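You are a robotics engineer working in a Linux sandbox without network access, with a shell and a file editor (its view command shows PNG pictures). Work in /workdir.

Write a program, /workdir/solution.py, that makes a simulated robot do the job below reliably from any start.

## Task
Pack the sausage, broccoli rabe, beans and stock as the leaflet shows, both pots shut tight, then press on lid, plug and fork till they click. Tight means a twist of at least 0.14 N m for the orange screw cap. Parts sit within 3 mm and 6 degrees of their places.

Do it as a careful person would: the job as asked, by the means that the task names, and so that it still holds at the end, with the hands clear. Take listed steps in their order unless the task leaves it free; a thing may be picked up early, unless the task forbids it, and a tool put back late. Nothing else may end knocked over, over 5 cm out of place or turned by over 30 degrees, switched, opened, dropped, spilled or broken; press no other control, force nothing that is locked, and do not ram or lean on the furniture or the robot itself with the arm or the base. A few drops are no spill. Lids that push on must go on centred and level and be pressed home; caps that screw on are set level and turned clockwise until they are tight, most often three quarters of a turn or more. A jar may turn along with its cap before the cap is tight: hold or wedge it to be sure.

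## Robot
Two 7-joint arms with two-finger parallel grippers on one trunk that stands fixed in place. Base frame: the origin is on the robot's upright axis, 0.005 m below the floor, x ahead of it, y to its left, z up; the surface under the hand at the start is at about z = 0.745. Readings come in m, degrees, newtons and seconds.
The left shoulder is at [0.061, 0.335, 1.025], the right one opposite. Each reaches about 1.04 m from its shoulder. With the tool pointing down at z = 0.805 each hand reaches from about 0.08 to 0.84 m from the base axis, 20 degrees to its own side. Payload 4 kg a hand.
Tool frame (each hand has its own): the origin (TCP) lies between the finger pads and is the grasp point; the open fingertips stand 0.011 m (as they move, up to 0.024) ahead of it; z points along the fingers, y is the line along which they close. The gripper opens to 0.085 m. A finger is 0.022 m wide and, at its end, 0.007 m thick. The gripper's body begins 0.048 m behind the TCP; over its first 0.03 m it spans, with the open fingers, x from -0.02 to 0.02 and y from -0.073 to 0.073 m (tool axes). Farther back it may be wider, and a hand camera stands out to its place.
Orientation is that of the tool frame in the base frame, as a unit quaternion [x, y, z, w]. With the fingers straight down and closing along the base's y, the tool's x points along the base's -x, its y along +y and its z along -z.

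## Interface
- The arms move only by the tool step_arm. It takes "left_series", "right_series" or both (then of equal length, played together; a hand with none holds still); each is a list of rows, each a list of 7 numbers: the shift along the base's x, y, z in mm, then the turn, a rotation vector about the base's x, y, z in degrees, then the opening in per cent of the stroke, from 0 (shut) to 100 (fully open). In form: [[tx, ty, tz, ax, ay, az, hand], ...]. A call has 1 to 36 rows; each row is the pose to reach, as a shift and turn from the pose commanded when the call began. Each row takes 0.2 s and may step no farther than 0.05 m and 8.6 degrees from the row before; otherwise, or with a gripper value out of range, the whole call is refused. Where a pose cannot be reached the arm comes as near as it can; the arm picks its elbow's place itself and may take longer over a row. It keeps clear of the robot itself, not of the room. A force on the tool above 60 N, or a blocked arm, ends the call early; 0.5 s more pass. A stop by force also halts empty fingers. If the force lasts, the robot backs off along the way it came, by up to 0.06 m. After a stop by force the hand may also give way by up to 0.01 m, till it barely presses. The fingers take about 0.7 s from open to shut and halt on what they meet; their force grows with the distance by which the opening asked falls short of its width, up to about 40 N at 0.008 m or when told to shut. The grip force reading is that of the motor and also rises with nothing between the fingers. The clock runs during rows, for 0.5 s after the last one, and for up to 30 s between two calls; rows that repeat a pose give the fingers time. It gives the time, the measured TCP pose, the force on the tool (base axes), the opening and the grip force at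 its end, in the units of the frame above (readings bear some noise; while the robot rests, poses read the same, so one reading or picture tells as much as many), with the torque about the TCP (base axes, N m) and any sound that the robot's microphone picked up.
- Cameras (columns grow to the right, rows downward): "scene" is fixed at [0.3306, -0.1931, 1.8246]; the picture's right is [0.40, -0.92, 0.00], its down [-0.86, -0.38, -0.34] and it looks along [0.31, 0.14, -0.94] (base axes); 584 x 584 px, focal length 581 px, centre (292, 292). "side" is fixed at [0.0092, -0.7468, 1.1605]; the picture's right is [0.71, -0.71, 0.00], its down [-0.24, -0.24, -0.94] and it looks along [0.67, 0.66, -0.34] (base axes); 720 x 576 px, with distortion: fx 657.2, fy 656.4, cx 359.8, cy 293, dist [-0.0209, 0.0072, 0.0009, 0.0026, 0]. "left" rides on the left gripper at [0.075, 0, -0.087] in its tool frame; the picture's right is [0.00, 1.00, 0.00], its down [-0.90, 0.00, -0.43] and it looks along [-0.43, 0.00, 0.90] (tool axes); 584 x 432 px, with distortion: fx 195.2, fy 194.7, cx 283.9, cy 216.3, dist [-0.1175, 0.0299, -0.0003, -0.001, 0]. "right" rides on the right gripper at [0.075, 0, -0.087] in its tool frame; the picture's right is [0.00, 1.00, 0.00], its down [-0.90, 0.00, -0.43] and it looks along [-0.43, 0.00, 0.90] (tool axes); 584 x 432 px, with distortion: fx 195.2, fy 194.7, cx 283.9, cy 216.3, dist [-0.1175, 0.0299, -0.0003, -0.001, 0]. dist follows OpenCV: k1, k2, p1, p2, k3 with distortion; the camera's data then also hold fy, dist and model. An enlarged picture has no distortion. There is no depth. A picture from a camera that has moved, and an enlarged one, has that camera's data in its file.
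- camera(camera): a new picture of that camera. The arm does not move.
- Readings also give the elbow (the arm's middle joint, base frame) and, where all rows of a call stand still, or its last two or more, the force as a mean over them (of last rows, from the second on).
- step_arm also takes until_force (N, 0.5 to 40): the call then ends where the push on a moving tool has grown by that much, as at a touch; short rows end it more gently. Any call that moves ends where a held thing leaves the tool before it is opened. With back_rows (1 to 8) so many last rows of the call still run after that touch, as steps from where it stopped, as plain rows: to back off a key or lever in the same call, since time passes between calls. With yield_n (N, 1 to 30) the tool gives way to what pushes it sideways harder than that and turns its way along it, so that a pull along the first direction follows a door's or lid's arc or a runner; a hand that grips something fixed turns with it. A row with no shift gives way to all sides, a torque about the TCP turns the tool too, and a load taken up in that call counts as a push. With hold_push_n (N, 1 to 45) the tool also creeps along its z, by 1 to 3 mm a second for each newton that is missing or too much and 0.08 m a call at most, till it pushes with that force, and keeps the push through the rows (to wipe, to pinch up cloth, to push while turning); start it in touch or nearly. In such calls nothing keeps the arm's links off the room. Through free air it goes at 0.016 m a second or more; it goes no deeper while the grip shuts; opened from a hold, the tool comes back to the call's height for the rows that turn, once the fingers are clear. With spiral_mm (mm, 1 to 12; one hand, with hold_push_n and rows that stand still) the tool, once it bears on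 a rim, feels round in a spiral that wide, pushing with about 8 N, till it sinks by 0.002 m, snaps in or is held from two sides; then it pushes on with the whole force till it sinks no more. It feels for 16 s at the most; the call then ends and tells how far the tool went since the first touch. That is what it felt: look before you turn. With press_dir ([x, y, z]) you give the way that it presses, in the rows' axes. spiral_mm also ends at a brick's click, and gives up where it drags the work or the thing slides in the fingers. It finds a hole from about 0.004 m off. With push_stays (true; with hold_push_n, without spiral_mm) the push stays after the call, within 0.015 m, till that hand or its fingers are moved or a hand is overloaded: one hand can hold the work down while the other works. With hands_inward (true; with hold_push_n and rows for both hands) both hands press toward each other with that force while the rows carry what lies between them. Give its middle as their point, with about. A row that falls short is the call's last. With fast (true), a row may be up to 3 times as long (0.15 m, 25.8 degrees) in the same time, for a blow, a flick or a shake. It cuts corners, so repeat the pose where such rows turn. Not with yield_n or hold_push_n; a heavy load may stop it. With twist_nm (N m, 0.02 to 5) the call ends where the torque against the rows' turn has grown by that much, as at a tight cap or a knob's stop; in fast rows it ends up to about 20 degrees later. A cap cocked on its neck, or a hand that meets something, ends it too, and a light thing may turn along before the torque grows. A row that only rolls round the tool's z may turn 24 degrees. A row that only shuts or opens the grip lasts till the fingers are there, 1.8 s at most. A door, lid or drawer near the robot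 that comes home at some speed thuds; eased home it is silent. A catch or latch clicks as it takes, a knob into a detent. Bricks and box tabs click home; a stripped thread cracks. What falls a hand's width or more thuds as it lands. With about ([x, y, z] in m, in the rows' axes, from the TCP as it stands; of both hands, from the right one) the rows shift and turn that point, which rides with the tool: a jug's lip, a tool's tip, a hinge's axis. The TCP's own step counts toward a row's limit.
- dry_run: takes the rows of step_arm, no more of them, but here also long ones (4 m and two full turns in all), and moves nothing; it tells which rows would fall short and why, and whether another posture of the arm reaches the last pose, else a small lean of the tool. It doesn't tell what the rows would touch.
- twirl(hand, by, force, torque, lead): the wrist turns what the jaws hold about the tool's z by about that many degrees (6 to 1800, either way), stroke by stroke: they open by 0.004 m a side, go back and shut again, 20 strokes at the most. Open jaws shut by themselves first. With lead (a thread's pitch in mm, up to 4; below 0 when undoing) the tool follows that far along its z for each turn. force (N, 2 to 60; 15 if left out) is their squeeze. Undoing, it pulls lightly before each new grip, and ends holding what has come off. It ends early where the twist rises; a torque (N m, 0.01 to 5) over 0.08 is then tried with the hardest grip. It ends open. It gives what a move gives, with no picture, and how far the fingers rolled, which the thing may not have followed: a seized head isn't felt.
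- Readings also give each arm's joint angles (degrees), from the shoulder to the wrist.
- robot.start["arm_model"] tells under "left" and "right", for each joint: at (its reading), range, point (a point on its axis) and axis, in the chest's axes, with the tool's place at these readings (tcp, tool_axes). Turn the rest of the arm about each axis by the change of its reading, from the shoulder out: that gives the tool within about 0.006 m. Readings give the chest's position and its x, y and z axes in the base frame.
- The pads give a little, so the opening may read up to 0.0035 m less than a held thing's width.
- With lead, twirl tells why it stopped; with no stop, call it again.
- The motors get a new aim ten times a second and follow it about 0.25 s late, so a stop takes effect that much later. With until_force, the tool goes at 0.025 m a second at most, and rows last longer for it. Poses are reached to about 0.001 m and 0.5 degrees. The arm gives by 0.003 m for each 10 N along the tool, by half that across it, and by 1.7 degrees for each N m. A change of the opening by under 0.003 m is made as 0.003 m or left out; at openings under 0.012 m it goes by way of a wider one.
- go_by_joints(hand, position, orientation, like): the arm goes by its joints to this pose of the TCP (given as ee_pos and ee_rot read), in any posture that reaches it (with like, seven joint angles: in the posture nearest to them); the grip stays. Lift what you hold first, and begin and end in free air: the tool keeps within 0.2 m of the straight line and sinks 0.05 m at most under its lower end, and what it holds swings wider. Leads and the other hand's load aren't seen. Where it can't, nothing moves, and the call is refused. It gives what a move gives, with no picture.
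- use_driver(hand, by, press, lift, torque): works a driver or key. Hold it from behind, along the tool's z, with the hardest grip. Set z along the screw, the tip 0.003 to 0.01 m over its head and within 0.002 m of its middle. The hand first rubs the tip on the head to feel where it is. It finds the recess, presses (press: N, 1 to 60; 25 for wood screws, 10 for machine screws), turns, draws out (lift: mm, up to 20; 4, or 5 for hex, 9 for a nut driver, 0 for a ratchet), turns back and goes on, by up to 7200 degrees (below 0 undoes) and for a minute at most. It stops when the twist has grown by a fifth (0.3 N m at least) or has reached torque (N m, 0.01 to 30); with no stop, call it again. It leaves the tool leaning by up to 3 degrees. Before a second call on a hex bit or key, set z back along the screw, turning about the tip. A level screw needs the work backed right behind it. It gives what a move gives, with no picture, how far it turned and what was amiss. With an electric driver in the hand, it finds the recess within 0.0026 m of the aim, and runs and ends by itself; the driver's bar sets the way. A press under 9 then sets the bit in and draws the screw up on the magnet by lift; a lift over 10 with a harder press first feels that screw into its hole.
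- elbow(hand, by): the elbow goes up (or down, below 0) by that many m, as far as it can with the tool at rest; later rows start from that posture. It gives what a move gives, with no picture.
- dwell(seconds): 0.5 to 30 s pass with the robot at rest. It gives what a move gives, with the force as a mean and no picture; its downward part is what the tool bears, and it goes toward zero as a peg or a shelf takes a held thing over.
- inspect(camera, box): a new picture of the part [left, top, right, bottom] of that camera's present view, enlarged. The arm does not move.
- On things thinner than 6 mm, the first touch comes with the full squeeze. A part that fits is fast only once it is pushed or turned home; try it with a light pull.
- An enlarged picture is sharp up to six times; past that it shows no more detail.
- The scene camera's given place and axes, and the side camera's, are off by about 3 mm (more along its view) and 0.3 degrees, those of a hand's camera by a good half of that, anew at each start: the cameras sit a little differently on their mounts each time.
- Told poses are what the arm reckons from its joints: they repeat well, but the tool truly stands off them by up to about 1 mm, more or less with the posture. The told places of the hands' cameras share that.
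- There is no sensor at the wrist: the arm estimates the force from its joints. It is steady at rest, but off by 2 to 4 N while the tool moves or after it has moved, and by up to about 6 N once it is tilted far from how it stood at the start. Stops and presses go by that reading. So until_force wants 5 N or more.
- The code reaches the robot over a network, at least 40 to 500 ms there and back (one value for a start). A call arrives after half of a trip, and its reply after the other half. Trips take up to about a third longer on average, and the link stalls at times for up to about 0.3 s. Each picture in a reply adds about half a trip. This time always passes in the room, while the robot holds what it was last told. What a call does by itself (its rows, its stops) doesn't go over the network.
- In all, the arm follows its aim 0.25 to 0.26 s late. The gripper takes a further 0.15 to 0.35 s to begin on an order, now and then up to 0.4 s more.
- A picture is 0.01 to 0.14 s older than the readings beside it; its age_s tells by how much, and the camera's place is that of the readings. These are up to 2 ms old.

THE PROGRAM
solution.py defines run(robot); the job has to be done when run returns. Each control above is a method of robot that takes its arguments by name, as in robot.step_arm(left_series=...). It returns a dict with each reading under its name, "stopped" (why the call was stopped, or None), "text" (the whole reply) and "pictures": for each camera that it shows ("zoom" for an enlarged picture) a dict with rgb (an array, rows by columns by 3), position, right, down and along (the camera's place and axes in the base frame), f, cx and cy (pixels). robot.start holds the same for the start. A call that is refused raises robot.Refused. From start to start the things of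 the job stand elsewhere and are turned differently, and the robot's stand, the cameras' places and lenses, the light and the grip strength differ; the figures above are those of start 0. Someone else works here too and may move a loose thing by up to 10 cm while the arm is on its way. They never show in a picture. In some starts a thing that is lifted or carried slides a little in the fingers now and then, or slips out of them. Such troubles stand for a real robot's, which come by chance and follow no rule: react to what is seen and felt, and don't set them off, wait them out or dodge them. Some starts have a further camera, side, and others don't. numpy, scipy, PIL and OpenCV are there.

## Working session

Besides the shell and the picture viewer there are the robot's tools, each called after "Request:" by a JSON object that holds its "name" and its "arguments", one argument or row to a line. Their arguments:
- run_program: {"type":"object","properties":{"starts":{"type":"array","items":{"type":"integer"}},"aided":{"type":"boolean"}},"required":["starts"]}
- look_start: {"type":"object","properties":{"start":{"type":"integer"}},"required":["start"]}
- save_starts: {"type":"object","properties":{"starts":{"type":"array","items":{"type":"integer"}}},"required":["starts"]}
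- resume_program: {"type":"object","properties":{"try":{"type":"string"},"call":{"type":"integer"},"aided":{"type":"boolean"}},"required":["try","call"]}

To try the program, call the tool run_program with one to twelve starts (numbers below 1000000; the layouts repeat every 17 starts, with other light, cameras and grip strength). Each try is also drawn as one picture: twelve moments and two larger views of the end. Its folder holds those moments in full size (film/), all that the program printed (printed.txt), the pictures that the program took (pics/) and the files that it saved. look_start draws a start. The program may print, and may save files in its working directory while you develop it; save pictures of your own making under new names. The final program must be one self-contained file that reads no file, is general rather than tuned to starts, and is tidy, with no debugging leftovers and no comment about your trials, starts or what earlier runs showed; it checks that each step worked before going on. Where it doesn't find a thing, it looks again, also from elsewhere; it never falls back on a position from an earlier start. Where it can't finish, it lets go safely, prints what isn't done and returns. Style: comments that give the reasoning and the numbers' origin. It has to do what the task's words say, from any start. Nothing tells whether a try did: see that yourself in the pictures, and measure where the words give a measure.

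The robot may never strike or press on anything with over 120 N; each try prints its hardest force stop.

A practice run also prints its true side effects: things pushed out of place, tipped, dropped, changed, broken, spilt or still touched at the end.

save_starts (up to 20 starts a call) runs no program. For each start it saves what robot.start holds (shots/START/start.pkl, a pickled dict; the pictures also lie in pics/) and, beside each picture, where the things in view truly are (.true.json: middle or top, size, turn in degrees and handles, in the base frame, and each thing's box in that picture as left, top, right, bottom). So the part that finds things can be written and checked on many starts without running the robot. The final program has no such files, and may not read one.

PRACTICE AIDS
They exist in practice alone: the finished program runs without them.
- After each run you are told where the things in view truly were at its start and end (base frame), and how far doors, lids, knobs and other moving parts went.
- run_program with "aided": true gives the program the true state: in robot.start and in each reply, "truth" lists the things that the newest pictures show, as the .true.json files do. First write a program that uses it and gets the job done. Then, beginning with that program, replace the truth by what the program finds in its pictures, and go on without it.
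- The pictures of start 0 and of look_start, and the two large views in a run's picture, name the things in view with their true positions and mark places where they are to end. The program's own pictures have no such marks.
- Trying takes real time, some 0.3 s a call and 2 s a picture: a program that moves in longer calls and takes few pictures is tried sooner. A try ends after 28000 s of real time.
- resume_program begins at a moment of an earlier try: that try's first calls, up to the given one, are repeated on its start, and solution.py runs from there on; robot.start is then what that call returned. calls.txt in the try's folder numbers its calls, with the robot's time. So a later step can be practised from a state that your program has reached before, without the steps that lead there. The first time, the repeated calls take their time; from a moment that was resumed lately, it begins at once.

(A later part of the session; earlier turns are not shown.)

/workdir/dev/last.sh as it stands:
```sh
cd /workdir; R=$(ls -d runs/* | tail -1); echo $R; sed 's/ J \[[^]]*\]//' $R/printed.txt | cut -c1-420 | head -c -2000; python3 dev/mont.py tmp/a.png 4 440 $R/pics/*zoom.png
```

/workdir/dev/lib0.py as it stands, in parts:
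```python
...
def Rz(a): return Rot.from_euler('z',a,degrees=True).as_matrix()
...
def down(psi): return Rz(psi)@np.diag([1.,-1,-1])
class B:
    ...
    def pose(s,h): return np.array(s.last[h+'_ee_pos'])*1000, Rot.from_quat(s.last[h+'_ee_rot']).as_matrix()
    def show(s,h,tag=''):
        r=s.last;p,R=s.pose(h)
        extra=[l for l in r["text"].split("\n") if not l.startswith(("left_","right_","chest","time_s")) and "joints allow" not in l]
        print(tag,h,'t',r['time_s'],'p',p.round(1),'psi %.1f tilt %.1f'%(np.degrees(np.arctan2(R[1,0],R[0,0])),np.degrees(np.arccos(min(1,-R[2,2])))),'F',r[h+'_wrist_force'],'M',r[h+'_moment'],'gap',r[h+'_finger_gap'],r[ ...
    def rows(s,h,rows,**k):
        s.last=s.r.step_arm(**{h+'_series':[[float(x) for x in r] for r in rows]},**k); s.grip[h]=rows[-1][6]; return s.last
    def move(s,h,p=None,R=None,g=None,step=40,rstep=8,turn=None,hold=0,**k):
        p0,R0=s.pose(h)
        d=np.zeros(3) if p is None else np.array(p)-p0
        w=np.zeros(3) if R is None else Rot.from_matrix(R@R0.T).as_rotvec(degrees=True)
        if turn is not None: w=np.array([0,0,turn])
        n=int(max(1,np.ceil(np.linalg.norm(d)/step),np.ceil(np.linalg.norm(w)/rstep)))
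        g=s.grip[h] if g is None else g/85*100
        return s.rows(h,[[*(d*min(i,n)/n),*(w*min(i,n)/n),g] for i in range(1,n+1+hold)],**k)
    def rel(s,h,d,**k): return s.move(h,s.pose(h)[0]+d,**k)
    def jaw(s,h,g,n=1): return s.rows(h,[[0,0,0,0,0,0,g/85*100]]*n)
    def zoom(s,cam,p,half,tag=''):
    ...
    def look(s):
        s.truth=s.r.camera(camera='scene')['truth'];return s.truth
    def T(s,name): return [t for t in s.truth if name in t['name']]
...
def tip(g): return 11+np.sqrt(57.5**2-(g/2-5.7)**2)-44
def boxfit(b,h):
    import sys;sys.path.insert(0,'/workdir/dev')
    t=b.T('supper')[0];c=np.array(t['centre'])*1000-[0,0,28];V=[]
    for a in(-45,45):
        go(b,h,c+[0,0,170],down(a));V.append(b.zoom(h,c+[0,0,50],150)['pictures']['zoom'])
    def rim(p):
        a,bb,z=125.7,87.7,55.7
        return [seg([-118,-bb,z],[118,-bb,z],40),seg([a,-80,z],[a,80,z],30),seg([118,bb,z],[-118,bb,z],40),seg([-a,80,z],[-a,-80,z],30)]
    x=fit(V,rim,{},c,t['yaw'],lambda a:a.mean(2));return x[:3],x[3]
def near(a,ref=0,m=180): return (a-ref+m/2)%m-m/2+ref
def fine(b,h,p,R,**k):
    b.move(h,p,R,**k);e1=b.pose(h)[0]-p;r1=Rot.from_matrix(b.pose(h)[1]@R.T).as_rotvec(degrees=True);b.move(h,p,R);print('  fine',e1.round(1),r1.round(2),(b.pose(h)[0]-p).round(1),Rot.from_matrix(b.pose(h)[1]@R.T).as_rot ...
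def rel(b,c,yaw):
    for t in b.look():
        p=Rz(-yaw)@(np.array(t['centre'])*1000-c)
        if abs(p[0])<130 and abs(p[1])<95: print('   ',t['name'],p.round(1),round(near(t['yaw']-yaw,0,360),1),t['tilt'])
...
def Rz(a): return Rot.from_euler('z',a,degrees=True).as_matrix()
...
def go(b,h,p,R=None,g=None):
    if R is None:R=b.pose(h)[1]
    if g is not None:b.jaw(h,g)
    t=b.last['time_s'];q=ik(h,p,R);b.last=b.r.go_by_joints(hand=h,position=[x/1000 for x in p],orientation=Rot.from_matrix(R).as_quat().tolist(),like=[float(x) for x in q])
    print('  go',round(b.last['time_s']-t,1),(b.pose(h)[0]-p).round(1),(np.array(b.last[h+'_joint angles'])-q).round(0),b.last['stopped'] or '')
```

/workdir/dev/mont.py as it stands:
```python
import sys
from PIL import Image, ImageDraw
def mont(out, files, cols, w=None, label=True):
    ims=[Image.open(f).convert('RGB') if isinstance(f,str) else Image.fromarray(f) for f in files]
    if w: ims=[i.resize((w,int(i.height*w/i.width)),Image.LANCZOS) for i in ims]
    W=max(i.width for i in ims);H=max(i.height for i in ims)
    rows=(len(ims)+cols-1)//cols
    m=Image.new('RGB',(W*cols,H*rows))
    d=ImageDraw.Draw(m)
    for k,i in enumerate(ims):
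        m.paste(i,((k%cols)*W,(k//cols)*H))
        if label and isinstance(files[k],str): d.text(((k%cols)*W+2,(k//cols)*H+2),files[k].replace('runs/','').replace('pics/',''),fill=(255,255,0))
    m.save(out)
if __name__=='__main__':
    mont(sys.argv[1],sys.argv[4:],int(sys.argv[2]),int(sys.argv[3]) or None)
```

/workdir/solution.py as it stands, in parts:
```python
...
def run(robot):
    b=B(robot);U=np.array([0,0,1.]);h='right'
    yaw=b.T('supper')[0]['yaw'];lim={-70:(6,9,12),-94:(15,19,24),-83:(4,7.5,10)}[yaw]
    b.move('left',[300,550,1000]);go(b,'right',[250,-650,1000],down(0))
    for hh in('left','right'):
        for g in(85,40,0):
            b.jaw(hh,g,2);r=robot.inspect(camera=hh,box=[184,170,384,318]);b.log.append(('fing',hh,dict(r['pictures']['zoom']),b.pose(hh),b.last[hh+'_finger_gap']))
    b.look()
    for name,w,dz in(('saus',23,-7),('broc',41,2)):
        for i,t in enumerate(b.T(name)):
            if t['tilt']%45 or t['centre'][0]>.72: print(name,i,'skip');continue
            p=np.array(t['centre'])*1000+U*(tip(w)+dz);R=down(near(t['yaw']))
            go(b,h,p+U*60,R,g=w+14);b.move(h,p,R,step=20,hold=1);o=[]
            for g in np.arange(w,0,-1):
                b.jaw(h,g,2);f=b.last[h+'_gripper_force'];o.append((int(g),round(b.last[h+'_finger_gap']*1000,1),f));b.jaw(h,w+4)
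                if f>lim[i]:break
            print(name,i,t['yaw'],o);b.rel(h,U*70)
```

Request:
{"name": "run_program", "arguments": {
  "starts": [6,8,2],
  "aided": true
}}

```text
start 6: the program ran to its end; ended at 193 s after 143 calls; force stops 0; side effects: none; picture: runs/006_start6/film.png
truly, at the start (base frame, m): supper box middle [0.573, 0.218, 0.77], turned -70.0 degrees; divider middle [0.37, 0.197, 0.77], turned 15.0 degrees; divider middle [0.408, 0.207, 0.77], turned 15.0 degrees; browned sausage middle [0.518, -0.197, 0.754], turned 125.0 degrees; broccoli rabe bundle middle [0.488, -0.121, 0.756], turned 151.0 degrees; browned sausage middle [0.58, -0.108, 0.766], turned -118.0 degrees; broccoli rabe bundle middle [0.388, -0.079, 0.756], turned 11.0 degrees; browned sausage middle [0.766, -0.066, 0.754], turned -103.0 degrees; broccoli rabe bundle middle [0.615, -0.195, 0.768], turned 19.0 degrees; white bean pot middle [0.448, 0.076, 0.76], turned 174.0 degrees; chicken stock pot middle [0.386, 0.003, 0.764], turned -76.0 degrees; green pot lid middle [0.375, -0.161, 0.749], turned 60.0 degrees; orange screw cap middle [0.476, -0.22, 0.749], turned -78.0 degrees; box lid middle [0.45, 0.481, 0.759], turned 18.0 degrees; vent plug middle [0.286, 0.243, 0.751], turned 115.0 degrees; travel fork middle [0.272, 0.409, 0.748], turned 105.0 degrees
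truly, at the end (base frame, m): supper box middle [0.573, 0.218, 0.77], turned -70.0 degrees; divider middle [0.37, 0.197, 0.77], turned 15.0 degrees; divider middle [0.408, 0.207, 0.77], turned 15.0 degrees; browned sausage middle [0.52, -0.195, 0.754], turned 125.0 degrees; broccoli rabe bundle middle [0.488, -0.122, 0.756], turned 151.0 degrees; browned sausage middle [0.681, -0.115, 0.766], turned -116.0 degrees; broccoli rabe bundle middle [0.388, -0.079, 0.756], turned 11.0 degrees; browned sausage middle [0.766, -0.066, 0.754], turned -103.0 degrees; broccoli rabe bundle middle [0.617, -0.194, 0.768], turned 19.0 degrees; white bean pot middle [0.448, 0.076, 0.76], turned 174.0 degrees; chicken stock pot middle [0.386, 0.003, 0.764], turned -76.0 degrees; green pot lid middle [0.375, -0.161, 0.749], turned 60.0 degrees; orange screw cap middle [0.476, -0.22, 0.749], turned -78.0 degrees; box lid middle [0.45, 0.481, 0.759], turned 18.0 degrees; vent plug middle [0.286, 0.243, 0.751], turned 115.0 degrees; travel fork middle [0.272, 0.409, 0.748], turned 105.0 degrees
  go 4.9 [-0.6 -0.2 -0.3] [ 1. -0.  2.  0. -0. -0.  0.] 
  go 7.2 [-0.3 -0.3 -0.2] [ 1. -0.  1.  0. -0.  0.  0.] 
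saus 0 125.0 [(23, 24.0, 4.9), (22, 24.0, 6.1)]
  go 6.2 [ 0.3 -0.1 -0. ] [-1.  0. -2. -0.  1.  0. -1.] 
saus 1 -118.0 [(23, 22.4, 0.0), (22, 21.6, 0.1), (21, 20.3, 0.0), (20, 19.5, 0.1), (19, 18.4, 0.1), (18, 17.6, 0.0), (17, 16.3, 0.1), (16, 15.7, 0.1), (15, 14.4, 0.2), (14, 13.6, 0.0), (13, 12.5, 0.0), (12, 11.5, 0.1), (11, 10.4, 0.0), (10, 9.1, 0.1), (9, 8.3, 0.2), (8, 7.2, 0.0), (7, 6.1, 0.1), (6, 6.4, 0.0), (5, 4.8, 0.1), (4, 3.5, 0.1), (3, 3.2, 0.0), (2, 2.4, 0.0), (1, 0.0, 29.5)]
saus 2 skip
  go 5.4 [ 0.4  0.4 -0.1] [ 1. -0.  2.  0. -1. -0.  1.] 
broc 0 151.0 [(41, 40.8, 0.0), (40, 40.0, 0.1), (39, 38.7, 0.0), (38, 38.1, 0.0), (37, 37.6, 1.3), (36, 37.6, 4.9), (35, 37.1, 5.2), (34, 36.8, 5.9), (33, 36.8, 9.6)]
  go 2.1 [-0.4 -0.2  0.4] [-0. -0. -0.  0.  0. -0.  0.] 
broc 1 11.0 [(41, 40.8, 0.0), (40, 39.7, 0.1), (39, 38.7, 0.1), (38, 38.1, 0.7), (37, 37.6, 1.9), (36, 41.9, 1.4), (35, 37.1, 4.1), (34, 36.8, 8.3), (33, 36.8, 9.7)]
  go 2.4 [-0.1 -0.4 -0.8] [-1.  0. -1. -0.  0.  0. -0.] 
broc 2 19.0 [(41, 40.8, 0.1), (40, 39.7, 0.1), (39, 38.7, 0.0), (38, 37.6, 0.1), (37, 37.1, 1.6), (36, 37.1, 1.9), (35, 36.8, 4.0), (34, 36.5, 6.7), (33, 36.0, 8.8), (32, 36.0, 10.8), (31, 36.0, 14.0)]

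start 8: the program ran to its end; ended at 185 s after 123 calls; force stops 0; side effects: none; picture: runs/006_start8/film.png
truly, at the start (base frame, m): supper box middle [0.6, -0.017, 0.768], turned -94.0 degrees; divider middle [0.416, 0.028, 0.768], turned 3.0 degrees; divider middle [0.456, 0.03, 0.768], turned 3.0 degrees; browned sausage middle [0.672, -0.262, 0.765], turned -96.0 degrees; broccoli rabe bundle middle [0.468, -0.26, 0.754], turned -99.0 degrees; browned sausage middle [0.598, -0.25, 0.765], turned -73.0 degrees; broccoli rabe bundle middle [0.753, -0.361, 0.754], turned -121.0 degrees; browned sausage middle [0.352, -0.261, 0.753], turned 70.0 degrees; broccoli rabe bundle middle [0.652, -0.356, 0.766], turned 22.0 degrees; white bean pot middle [0.434, -0.135, 0.758], turned -34.0 degrees; chicken stock pot middle [0.349, 0.041, 0.762], turned 7.0 degrees; green pot lid middle [0.439, -0.37, 0.748], turned -132.0 degrees; orange screw cap middle [0.349, -0.387, 0.748], turned 47.0 degrees; box lid middle [0.638, 0.294, 0.757], turned 8.0 degrees; vent plug middle [0.492, 0.142, 0.75], turned 5.0 degrees; travel fork middle [0.422, 0.275, 0.747], turned -94.0 degrees
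truly, at the end (base frame, m): supper box middle [0.6, -0.017, 0.768], turned -94.0 degrees; divider middle [0.416, 0.028, 0.768], turned 3.0 degrees; divider middle [0.456, 0.03, 0.768], turned 3.0 degrees; browned sausage middle [0.672, -0.261, 0.765], turned -96.0 degrees; broccoli rabe bundle middle [0.469, -0.26, 0.754], turned -99.0 degrees; browned sausage middle [0.598, -0.25, 0.765], turned -73.0 degrees; broccoli rabe bundle middle [0.753, -0.361, 0.754], turned -121.0 degrees; browned sausage middle [0.352, -0.262, 0.753], turned 70.0 degrees; broccoli rabe bundle middle [0.652, -0.355, 0.766], turned 22.0 degrees; white bean pot middle [0.434, -0.135, 0.758], turned -34.0 degrees; chicken stock pot middle [0.349, 0.041, 0.762], turned 7.0 degrees; green pot lid middle [0.439, -0.37, 0.748], turned -132.0 degrees; orange screw cap middle [0.349, -0.387, 0.748], turned 47.0 degrees; box lid middle [0.638, 0.294, 0.757], turned 8.0 degrees; vent plug middle [0.492, 0.142, 0.75], turned 5.0 degrees; travel fork middle [0.422, 0.275, 0.747], turned -94.0 degrees
  go 10.7 [0.1 0.7 0.1] [ 1. -0.  1.  0. -0. -0.  1.] 
  go 3.6 [ 0.5 -0.1 -0.3] [-1.  0. -1. -0.  1.  0. -0.] 
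saus 0 -96.0 [(23, 24.3, 4.7), (22, 24.0, 6.3), (21, 23.7, 10.0), (20, 23.2, 14.3), (19, 23.2, 15.9)]
  go 8.7 [0.  0.6 0.4] [ 1. -0.  2.  0. -2. -0.  2.] 
saus 1 -73.0 [(23, 24.3, 5.2), (22, 24.0, 6.5), (21, 23.7, 9.8), (20, 23.2, 14.0), (19, 23.2, 18.7), (18, 22.7, 22.3)]
  go 7.7 [-0.4 -0.4  0.8] [-1. -0. -0.  0.  0. -0.  0.] 
saus 2 70.0 [(23, 24.3, 3.6), (22, 24.0, 5.6), (21, 23.7, 9.5), (20, 23.2, 13.8), (19, 23.2, 18.1), (18, 22.7, 22.0), (17, 22.7, 23.1), (16, 22.7, 24.3)]
  go 1.7 [-0.2  0.3 -0.4] [-1.  0. -1. -0.  1.  1. -1.] 
broc 0 -99.0 [(41, 40.8, 0.1), (40, 40.0, 0.1), (39, 38.7, 0.0), (38, 38.1, 0.1), (37, 37.6, 2.0), (36, 37.1, 2.7), (35, 36.8, 4.9), (34, 36.8, 6.8), (33, 36.5, 11.3), (32, 36.0, 14.7), (31, 36.0, 18.7)]
broc 1 skip
  go 3.1 [ 0.3 -0.4 -0.2] [-0.  0.  0. -0. -0.  0.  0.] 
broc 2 22.0 [(41, 40.8, 0.1), (40, 40.8, 0.0), (39, 38.7, 0.0), (38, 38.1, 0.6), (37, 37.6, 2.1), (36, 36.8, 1.4), (35, 36.5, 5.1), (34, 36.5, 6.8), (33, 36.0, 9.9), (32, 35.5, 12.2), (31, 35.5, 14.4), (30, 35.2, 18.1), (29, 35.2, 23.3), (28, 35.2, 24.5)]

start 2: the program ran to its end; ended at 146 s after 89 calls; force stops 0; side effects: none; picture: runs/006_start2/film.png
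truly, at the start (base frame, m): supper box middle [0.558, 0.132, 0.769], turned -83.0 degrees; divider middle [0.369, 0.15, 0.769], turned 17.0 degrees; divider middle [0.407, 0.161, 0.769], turned 17.0 degrees; browned sausage middle [0.57, -0.097, 0.766], turned -71.0 degrees; broccoli rabe bundle middle [0.626, -0.215, 0.767], turned 145.0 degrees; browned sausage middle [0.651, -0.059, 0.766], turned 103.0 degrees; broccoli rabe bundle middle [0.407, -0.286, 0.755], turned 139.0 degrees; browned sausage middle [0.755, -0.106, 0.762], turned 31.0 degrees; broccoli rabe bundle middle [0.471, -0.078, 0.755], turned 6.0 degrees; white bean pot middle [0.343, -0.072, 0.759], turned 155.0 degrees; chicken stock pot middle [0.418, 0.008, 0.763], turned -87.0 degrees; green pot lid middle [0.406, -0.159, 0.749], turned -113.0 degrees; orange screw cap middle [0.433, -0.241, 0.749], turned -65.0 degrees; box lid middle [0.498, 0.385, 0.758], turned 14.0 degrees; vent plug middle [0.321, 0.323, 0.751], turned -130.0 degrees; travel fork middle [0.284, 0.416, 0.748], turned 116.0 degrees
truly, at the end (base frame, m): supper box middle [0.558, 0.132, 0.769], turned -83.0 degrees; divider middle [0.369, 0.15, 0.769], turned 17.0 degrees; divider middle [0.407, 0.161, 0.769], turned 17.0 degrees; browned sausage middle [0.57, -0.097, 0.766], turned -71.0 degrees; broccoli rabe bundle middle [0.626, -0.215, 0.767], turned 145.0 degrees; browned sausage middle [0.651, -0.059, 0.766], turned 103.0 degrees; broccoli rabe bundle middle [0.407, -0.286, 0.755], turned 139.0 degrees; browned sausage middle [0.755, -0.106, 0.762], turned 31.0 degrees; broccoli rabe bundle middle [0.471, -0.078, 0.755], turned 6.0 degrees; white bean pot middle [0.343, -0.072, 0.759], turned 155.0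 degrees; chicken stock pot middle [0.418, 0.008, 0.763], turned -87.0 degrees; green pot lid middle [0.406, -0.159, 0.749], turned -113.0 degrees; orange screw cap middle [0.433, -0.241, 0.749], turned -65.0 degrees; box lid middle [0.498, 0.385, 0.758], turned 14.0 degrees; vent plug middle [0.321, 0.323, 0.751], turned -130.0 degrees; travel fork middle [0.284, 0.416, 0.748], turned 116.0 degrees
  go 4.9 [0.  0.3 0.2] [-1. -0. -2.  0.  0. -0. -0.] 
  go 8.7 [-0.2 -0.1  0.2] [ 1. -0.  2.  0. -2. -0.  2.] 
saus 0 -71.0 [(23, 24.0, 3.8), (22, 24.0, 5.1)]
  go 2.2 [ 0.1 -0.1 -0.3] [ 0. -0.  2.  0. -1. -0.  1.] 
saus 1 103.0 [(23, 32.4, 0.1), (22, 23.2, 4.3), (21, 22.7, 5.6), (20, 22.4, 9.2)]
saus 2 skip
  go 3.8 [-0.3  0.1  0.4] [ 0. -0.  0.  0. -0. -0.  0.] 
broc 0 145.0 [(41, 41.3, 0.1), (40, 40.0, 0.2), (39, 39.2, 0.1), (38, 38.3, 0.7), (37, 38.1, 1.7), (36, 37.5, 5.1)]
  go 3.1 [-0.2  0.2  0.6] [ 2. -0.  2.  0. -2. -0.  2.] 
broc 1 139.0 [(41, 41.3, 0.1), (40, 40.0, 0.0), (39, 39.2, 0.0), (38, 38.3, 0.0), (37, 44.3, 1.7), (36, 36.5, 29.6)]
  go 2.0 [-0.4  0.4 -0.5] [-0.  0. -0.  0.  0. -0. -0.] 
broc 2 6.0 [(41, 40.8, 0.1), (40, 40.0, 0.1), (39, 38.9, 0.1), (38, 38.1, 0.5), (37, 38.1, 1.7), (36, 37.3, 6.3), (35, 37.3, 8.2), (34, 37.3, 9.5), (33, 36.7, 12.6)]
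```

```bash
cd /workdir; for R in $(ls -d runs/* | tail -3); do echo $R; grep -v '^  go' $R/printed.txt | sed 's/, /,/g'; done
```

```text
runs/006_start2
saus 0 -71.0 [(23,24.0,3.8),(22,24.0,5.1)]
saus 1 103.0 [(23,32.4,0.1),(22,23.2,4.3),(21,22.7,5.6),(20,22.4,9.2)]
saus 2 skip
broc 0 145.0 [(41,41.3,0.1),(40,40.0,0.2),(39,39.2,0.1),(38,38.3,0.7),(37,38.1,1.7),(36,37.5,5.1)]
broc 1 139.0 [(41,41.3,0.1),(40,40.0,0.0),(39,39.2,0.0),(38,38.3,0.0),(37,44.3,1.7),(36,36.5,29.6)]
broc 2 6.0 [(41,40.8,0.1),(40,40.0,0.1),(39,38.9,0.1),(38,38.1,0.5),(37,38.1,1.7),(36,37.3,6.3),(35,37.3,8.2),(34,37.3,9.5),(33,36.7,12.6)]
runs/006_start6
saus 0 125.0 [(23,24.0,4.9),(22,24.0,6.1)]
saus 1 -118.0 [(23,22.4,0.0),(22,21.6,0.1),(21,20.3,0.0),(20,19.5,0.1),(19,18.4,0.1),(18,17.6,0.0),(17,16.3,0.1),(16,15.7,0.1),(15,14.4,0.2),(14,13.6,0.0),(13,12.5,0.0),(12,11.5,0.1),(11,10.4,0.0),(10,9.1,0.1),(9,8.3,0.2),(8,7.2,0.0),(7,6.1,0.1),(6,6.4,0.0),(5,4.8,0.1),(4,3.5,0.1),(3,3.2,0.0),(2,2.4,0.0),(1,0.0,29.5)]
saus 2 skip
broc 0 151.0 [(41,40.8,0.0),(40,40.0,0.1),(39,38.7,0.0),(38,38.1,0.0),(37,37.6,1.3),(36,37.6,4.9),(35,37.1,5.2),(34,36.8,5.9),(33,36.8,9.6)]
broc 1 11.0 [(41,40.8,0.0),(40,39.7,0.1),(39,38.7,0.1),(38,38.1,0.7),(37,37.6,1.9),(36,41.9,1.4),(35,37.1,4.1),(34,36.8,8.3),(33,36.8,9.7)]
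broc 2 19.0 [(41,40.8,0.1),(40,39.7,0.1),(39,38.7,0.0),(38,37.6,0.1),(37,37.1,1.6),(36,37.1,1.9),(35,36.8,4.0),(34,36.5,6.7),(33,36.0,8.8),(32,36.0,10.8),(31,36.0,14.0)]
runs/006_start8
saus 0 -96.0 [(23,24.3,4.7),(22,24.0,6.3),(21,23.7,10.0),(20,23.2,14.3),(19,23.2,15.9)]
saus 1 -73.0 [(23,24.3,5.2),(22,24.0,6.5),(21,23.7,9.8),(20,23.2,14.0),(19,23.2,18.7),(18,22.7,22.3)]
saus 2 70.0 [(23,24.3,3.6),(22,24.0,5.6),(21,23.7,9.5),(20,23.2,13.8),(19,23.2,18.1),(18,22.7,22.0),(17,22.7,23.1),(16,22.7,24.3)]
broc 0 -99.0 [(41,40.8,0.1),(40,40.0,0.1),(39,38.7,0.0),(38,38.1,0.1),(37,37.6,2.0),(36,37.1,2.7),(35,36.8,4.9),(34,36.8,6.8),(33,36.5,11.3),(32,36.0,14.7),(31,36.0,18.7)]
broc 1 skip
broc 2 22.0 [(41,40.8,0.1),(40,40.8,0.0),(39,38.7,0.0),(38,38.1,0.6),(37,37.6,2.1),(36,36.8,1.4),(35,36.5,5.1),(34,36.5,6.8),(33,36.0,9.9),(32,35.5,12.2),(31,35.5,14.4),(30,35.2,18.1),(29,35.2,23.3),(28,35.2,24.5)]
```

```bash
cd /workdir
python3 - <<'E'
l=open('/workdir/dev/lib0.py').read()
l=l.replace("s.n=0;","s.n=0; s.cmd={h:s.pose(h) for h in('left','right')};")
l=l.replace("s.grip[h]=rows[-1][6]; return s.last","""s.grip[h]=rows[-1][6]
        p,R=s.cmd[h];s.cmd[h]=(p+rows[-1][:3],Rot.from_rotvec(rows[-1][3:6],degrees=True).as_matrix()@R)
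        if s.last['stopped'] or 'out of reach' in s.last['text'] or 'hold_push_n' in k: s.cmd[h]=s.pose(h)
        return s.last""")
l=l.replace("p0,R0=s.pose(h)","p0,R0=s.cmd[h]").replace("s.move(h,s.pose(h)[0]+d","s.move(h,s.cmd[h][0]+d").replace("def jaw(s,h,g,n=1)","def jaw(s,h,g,n=4)")
l=l.replace("    print('  go'","    b.cmd[h]=(np.array(p,float),R)\n    if 0:print('  go'").replace("r['stopped'] or '',extra or ''","[e.split('; the commanded')[0] for e in extra] or ''")
l=l[:l.index('def fine')]+"def fine(b,h,p,R,**k): b.move(h,p,R,hold=2,step=15,**k);print('  fine',(b.pose(h)[0]-p).round(1),Rot.from_matrix(b.pose(h)[1]@R.T).as_rotvec(degrees=True).round(2))\n"+l[l.index('def rel(b,c'):]
l=l.replace("return x[:3],x[3]","return np.r_[x[:2],c[2]],x[3]")
l+='''
U=np.array([0,0,1.])
def pick(b,h,name,i,dz,w,g,psi=None,off=0):
    for k in range(3):
        t=b.T(name)[i];p=np.array(t['centre'])*1000+U*(tip(w)+dz)+Rz(t['yaw'])@[off,0,0];R=down(psi(t['yaw']) if callable(psi) else psi)
        go(b,h,p+U*60,R,g=w+14);b.look()
        if b.T(name)[i]['centre']==t['centre']:break
        print('MOVED',name)
    b.move(h,p,R,step=15,hold=2);b.jaw(h,g);b.show(h,'grip '+name);b.rel(h,U*100,step=20);b.zoom(h,b.pose(h)[0]-U*20,40);return R
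def put(b,h,q,R,f=6,over=5,up=20):
    go(b,h,q+U*90,R);fine(b,h,q+U*up,R);b.move(h,q-U*over,R,step=2,until_force=f);b.show(h,'down %.1f'%q[2])
'''
open('/workdir/dev/lib0.py','w').write(l)
E
cat dev/lib0.py - > solution.py <<'E'
def run(robot):
    b=B(robot)
    go(b,'left',[250,650,1000],down(0));go(b,'right',[250,-650,1000],down(0));b.look()
    h='right';c,yaw=boxfit(b,h);Rb=Rz(yaw)
    for i,x in enumerate((-14.3,51.7)):
        pick(b,h,'divider',i,1,4,0,lambda a:near(a+90))
        put(b,h,c+Rb@[x,0,27+1+tip(4)],down(near(yaw+90)),10,up=55);b.jaw(h,20);b.rel(h,U*100)
    for g in(10,25,33,37,41,45):
        q=c+Rb@[18.7,0,50+tip(g)];b.move(h,q+U*10,g=g,hold=4);b.move(h,q-U*45,step=2,until_force=6);print('probe',g,'depth',(q-b.pose(h)[0])[2].round(1),b.last['right_wrist_force'],b.last['right_finger_gap']);b.rel(h,U*50)
    b.rel(h,U*50)
    pick(b,h,'broc',2,2,38,35,0);put(b,h,c+Rb@[18.7,54,18+2+tip(38)],down(near(yaw+90)),up=35);b.jaw(h,42);b.rel(h,U*100)
    pick(b,h,'bean',0,6,50,46,0);put(b,h,c+Rb@[89,40,22+6+tip(50)],down(near(yaw)),up=30);b.zoom(h,b.pose(h)[0]-U*20,50);b.jaw(h,55);b.show(h);b.rel(h,U*100)
    pick(b,h,'stock',0,11,35,29,80);put(b,h,c+Rb@[89,-42,26+11+tip(35)],down(near(yaw)),up=30);b.zoom(h,b.pose(h)[0]-U*20,50);b.jaw(h,45);b.rel(h,U*100)
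    rel(b,c,yaw)
    pick(b,h,'green',0,-2,57,53,0);put(b,h,c+Rb@[89,40,4+36+2-9.5+tip(57)],down(near(yaw)),up=25);b.zoom(h,b.pose(h)[0]-U*20,50)
    for k in range(5): b.rel(h,-U*2.5,step=1,hold=2);b.show(h,'press')
    b.rel(h,U*11);b.jaw(h,62);b.show(h);b.rel(h,U*100)
    pick(b,h,'orange',0,-3,42,35,0);put(b,h,c+Rb@[89,-42,4+44+2-10.5+tip(42)],down(near(yaw)),up=25);b.zoom(h,b.pose(h)[0]-U*20,50)
    rel(b,c,yaw)
E
```

```text
(no output)
```

Request:
{"name": "run_program", "arguments": {
  "starts": [8],
  "aided": true
}}

```text
start 8: the program ran to its end; ended at 257 s after 120 calls; force stops 0; side effects: sb stock cap is still touched; picture: runs/007_start8/film.png
truly, at the start (base frame, m): supper box middle [0.6, -0.017, 0.768], turned -94.0 degrees; divider middle [0.416, 0.028, 0.768], turned 3.0 degrees; divider middle [0.456, 0.03, 0.768], turned 3.0 degrees; browned sausage middle [0.672, -0.262, 0.765], turned -96.0 degrees; broccoli rabe bundle middle [0.468, -0.26, 0.754], turned -99.0 degrees; browned sausage middle [0.598, -0.25, 0.765], turned -73.0 degrees; broccoli rabe bundle middle [0.753, -0.361, 0.754], turned -121.0 degrees; browned sausage middle [0.352, -0.261, 0.753], turned 70.0 degrees; broccoli rabe bundle middle [0.652, -0.356, 0.766], turned 22.0 degrees; white bean pot middle [0.434, -0.135, 0.758], turned -34.0 degrees; chicken stock pot middle [0.349, 0.041, 0.762], turned 7.0 degrees; green pot lid middle [0.439, -0.37, 0.748], turned -132.0 degrees; orange screw cap middle [0.349, -0.387, 0.748], turned 47.0 degrees; box lid middle [0.638, 0.294, 0.757], turned 8.0 degrees; vent plug middle [0.492, 0.142, 0.75], turned 5.0 degrees; travel fork middle [0.422, 0.275, 0.747], turned -94.0 degrees
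truly, at the end (base frame, m): supper box middle [0.68, -0.021, 0.768], turned -92.0 degrees; divider middle [0.682, -0.006, 0.767], turned 88.0 degrees; divider middle [0.679, -0.074, 0.767], turned 88.0 degrees; browned sausage middle [0.672, -0.262, 0.765], turned -96.0 degrees; broccoli rabe bundle middle [0.468, -0.26, 0.754], turned -99.0 degrees; browned sausage middle [0.598, -0.25, 0.765], turned -73.0 degrees; broccoli rabe bundle middle [0.753, -0.361, 0.754], turned -121.0 degrees; browned sausage middle [0.352, -0.261, 0.753], turned 70.0 degrees; broccoli rabe bundle middle [0.744, -0.045, 0.758], turned 9.0 degrees; white bean pot middle [0.645, -0.108, 0.769], turned 54.0 degrees; chicken stock pot middle [0.371, -0.013, 0.762], turned 3.0 degrees; green pot lid middle [0.6, -0.108, 0.772], turned -92.0 degrees; orange screw cap middle [0.552, -0.103, 0.777], turned 133.0 degrees; box lid middle [0.638, 0.294, 0.757], turned 8.0 degrees; vent plug middle [0.492, 0.142, 0.75], turned 5.0 degrees; travel fork middle [0.422, 0.275, 0.747], turned -94.0 degrees
557 0.1 J [20, 55, -1, 65, 1, 60, 64] 
grip stock right t 192.9 p [349.3  40.9 796.3] psi 79.9 tilt 0.1 F [-0.8, 0.4, 1.4] M [-0.1, -0.2, 0.15] gap 0.0285 0.1 J [50, 40, -2, 100, 2, 40, 26] 
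  fine [-0.5  0.  -0.2] [-0.25 -0.07  0.11]
down 800.3 right t 202.9 p [ 551.8 -103.1  795. ] psi 86.4 tilt 0.3 F [-0.3, -0.7, 0.3] M [0.13, 0.0, 0.25] gap 0.0285 0.1 J [24, 47, -2, 85, 2, 48, 60] 
    supper box [-1.8 80.8 28. ] 1.8 0
    divider [-16.8  80.8  27. ] -178.2 0
    divider [51.2 83.3 27. ] -178.2 0
    white bean pot [87.5 49.6 29. ] 147.8 0
grip green right t 215.0 p [ 439.1 -370.1  765.9] psi 0.2 tilt 0.0 F [0.3, 1.5, 0.3] M [-0.24, 0.02, 0.22] gap 0.0568 18.5 J [-6, 37, 0, 119, 0, 24, 6] 
  fine [-0.1 -0.1 -0.3] [-0.07  0.25 -0.13]
down 792.3 right t 224.1 p [ 634.  -108.6  812.6] psi 86.1 tilt 0.2 F [-0.4, 1.0, 0.3] M [-0.17, -0.02, 0.16] gap 0.0568 18.4 J [21, 54, 0, 65, 0, 61, 65] ['stopped in row 6 (right hand): the force on the tool changed by as much as was asked']
press right t 225.8 p [ 633.5 -108.5  812.6] psi 86.1 tilt 0.2 F [-0.5, 0.5, 2.9] M [-0.14, -0.01, 0.15] gap 0.0568 18.5 J [21, 54, 0, 65, 0, 61, 65] 
press right t 227.4 p [ 633.8 -108.3  812.6] psi 86.1 tilt 0.6 F [0.4, 0.8, 6.3] M [-0.14, -0.1, 0.15] gap 0.0568 18.4 J [21, 54, 0, 66, 1, 60, 65] 
press right t 228.9 p [ 633.8 -108.3  812.4] psi 86.1 tilt 0.6 F [-0.4, 0.2, 9.0] M [-0.12, -0.08, 0.14] gap 0.0568 18.7 J [21, 54, 0, 66, 1, 60, 65] 
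press right t 230.5 p [ 634.1 -108.7  810.3] psi 86.0 tilt 0.6 F [-1.4, -1.3, 11.1] M [-0.04, 0.0, 0.09] gap 0.0573 19.4 J [21, 54, 0, 66, 1, 60, 65] 
press right t 232.0 p [ 634.4 -108.5  808.9] psi 86.0 tilt 0.7 F [-1.4, -0.8, 12.6] M [0.05, -0.06, 0.14] gap 0.0573 19.2 J [21, 54, 0, 66, 1, 60, 65] 
 right t 234.6 p [ 632.9 -109.2  811. ] psi 86.1 tilt 0.2 F [-0.2, 0.5, -0.2] M [-0.09, -0.01, 0.0] gap 0.0624 0.1 J [21, 54, -1, 66, 1, 61, 65] 
grip orange right t 246.6 p [ 348.7 -387.1  768. ] psi 0.2 tilt 0.3 F [0.2, 0.9, 1.1] M [-0.11, -0.02, 0.22] gap 0.0416 23.3 J [-11, 32, 0, 135, 1, 14, 11] 
  fine [-0.4 -0.3 -0. ] [-0.01 -0.16 -0.05]
down 801.9 right t 257.0 p [ 551.9 -103.4  797. ] psi 86.2 tilt 0.2 F [0.0, 1.9, 1.5] M [-0.32, 0.02, 0.37] gap 0.0416 23.5 J [24, 46, -2, 85, 2, 48, 60] 
    supper box [-1.8 80.8 28. ] 1.8 0
    divider [-16.9  81.8  27. ] -178.2 0
    divider [51.2 83.3 27. ] -178.2 0
    white bean pot [87.3 51.6 29. ] 147.8 0
    green pot lid [90.3  6.7 32. ] 1.8 90
    orange screw cap [ 88.5 -41.5  37. ] -133.2 0
```

```bash
sh /workdir/dev/last.sh | sed 's/ M \[[^]]*\]//'
```

```text
runs/007_start8
med res 0.0794372547181137 267 pose [599.26 -17.46 733.64 -93.76] cor [ 0.39  0.34  0.16  0.09 -0.08 -0.04]
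{}
[ 0.   -0.   -0.07 -0.    0.    0.07]
grip divider right t 43.2 p [415.8  28.  793.4] psi -86.8 tilt 0.3 F [0.1, 0.6, 0.3] gap 0.004 35.7 
  fine [-0.3 -0.  -0.1] [-0.11  0.23  0.09]
down 792.4 right t 58.3 p [601.   -2.7 799.6] psi -3.7 tilt 0.3 F [0.4, 0.3, 2.3] gap 0.004 35.6 ['stopped in row 28 (right hand): the force on the tool changed by as much as was asked']
grip divider right t 71.8 p [456.2  30.3 794. ] psi -86.9 tilt 0.1 F [0.0, 0.1, 1.9] gap 0.004 35.5 
  fine [ 0.  -0.  -0.4] [0.   0.11 0.09]
down 792.4 right t 87.7 p [595.8 -68.8 792.9] psi -3.7 tilt 0.2 F [-0.2, 0.1, 0.9] gap 0.004 35.5 ['stopped in row 30 (right hand): the force on the tool changed by as much as was asked']
probe 10 depth 44.6 [0.0, -0.9, 2.5] 0.0099
probe 25 depth 41.0 [0.7, -0.1, 1.2] 0.0248
probe 33 depth 38.9 [-0.1, 0.8, 2.0] 0.0328
probe 37 depth 7.6 [-0.2, -0.5, -0.2] 0.0368
probe 41 depth 6.5 [-0.2, -0.1, 2.3] 0.0408
probe 45 depth 6.4 [0.3, -0.1, 2.3] 0.0448
grip broc right t 142.7 p [ 651.8 -355.7  791.2] psi -0.2 tilt 0.2 F [0.2, -0.6, 0.3] gap 0.0368 4.3 
  fine [ 0.3 -0.4 -0.2] [-0.   -0.11 -0.02]
down 782.9 right t 153.3 p [652.2 -39.8 783. ] psi -3.8 tilt 0.0 F [-0.7, 0.6, 2.2] gap 0.0368 5.1 ['stopped in row 20 (right hand): the force on the tool changed by as much as was asked']
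grip bean right t 169.7 p [ 434.1 -135.4  785.1] psi -0.1 tilt 0.1 F [-0.1, -0.1, 1.6] gap 0.0509 19.4 
  fine [0.2 0.1 0. ] [-0.16  0.17 -0.21]
down 789.2 right t 181.9 p [ 633.4 -108.8  796.2] psi 86.0 tilt 0.2 F [-0.2, -0.2, 2.9] gap 0.0509 19.2 ['stopped in row 14 (right hand): the force on the tool changed by as much as was asked']
 right t 183.8 p [ 633.4 -108.8  796.2] psi 86.0 tilt 0.2 F [-0.4, -0.3, 2.6] gap 0.0557 0.1 
grip stock right t 192.9 p [349.3  40.9 796.3] psi 79.9 tilt 0.1 F [-0.8, 0.4, 1.4] g
```

View /workdir/tmp/a.png

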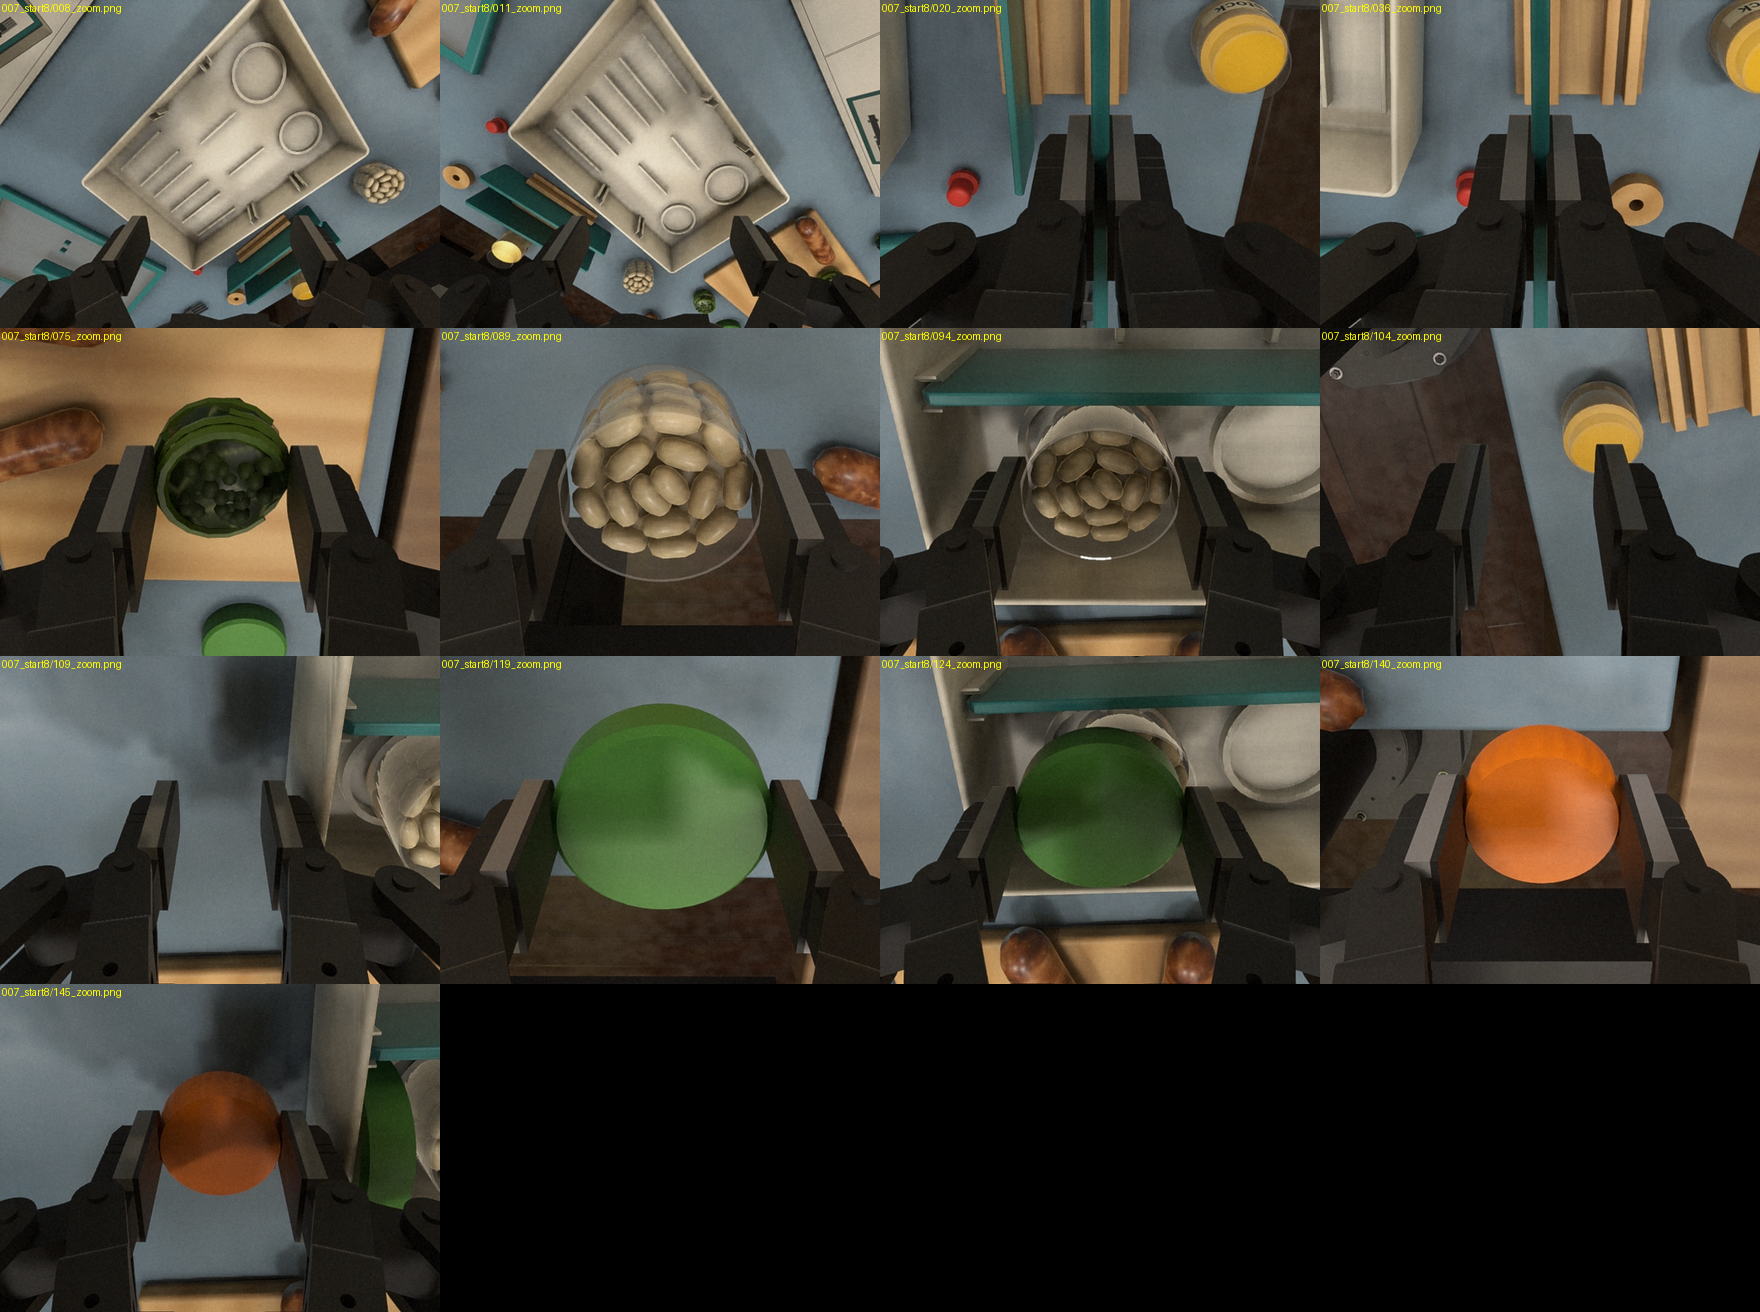

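```bash
cd /workdir; R=runs/007_start8; ls $R/pics/*scene.png $R/film | tr '\n' ' '; sed -n 56,92p $R/calls.txt | tr '\n' ';'; python3 - <<'E'
import sys,glob;sys.path.insert(0,'dev')
from mont import *
R='runs/007_start8'
mont('tmp/a.png',sorted(glob.glob(R+'/pics/*scene.png'))[4:8]+sorted(glob.glob(R+'/film/*'))[6:10],4,400)
E
```

```text
runs/007_start8/pics/000_scene.png runs/007_start8/pics/005_scene.png runs/007_start8/pics/015_scene.png runs/007_start8/pics/031_scene.png runs/007_start8/pics/071_scene.png runs/007_start8/pics/085_scene.png runs/007_start8/pics/100_scene.png runs/007_start8/pics/112_scene.png runs/007_start8/pics/115_scene.png runs/007_start8/pics/136_scene.png runs/007_start8/pics/146_scene.png  runs/007_start8/film: 00_0s.png 01_16s.png 02_39s.png 03_58s.png 04_73s.png 05_107s.png 06_130s.png 07_159s.png 08_187s.png 09_206s.png 10_243s.png 11_257s.png 56 144.3 s step_arm;57 144.3 s inspect;58 146.8 s go_by_joints;59 148.5 s step_arm;60 153.3 s step_arm;61 159.5 s step_arm;62 160.6 s step_arm;63 162.4 s step_arm;64 165.9 s go_by_joints;65 166.0 s camera;66 167.8 s step_arm;67 169.7 s step_arm;68 171.3 s step_arm;69 171.3 s inspect;70 176.8 s go_by_joints;71 178.5 s step_arm;72 181.9 s step_arm;73 181.9 s inspect;74 183.8 s step_arm;75 184.9 s step_arm;76 186.7 s step_arm;77 189.3 s go_by_joints;78 189.3 s camera;79 191.2 s step_arm;80 192.9 s step_arm;81 194.5 s step_arm;82 194.5 s inspect;83 197.0 s go_by_joints;84 198.8 s step_arm;85 202.9 s step_arm;86 203.0 s inspect;87 204.8 s step_arm;88 206.1 s step_arm;89 206.1 s camera;90 207.9 s step_arm;91 211.4 s go_by_joints;92 211.5 s camera;
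```

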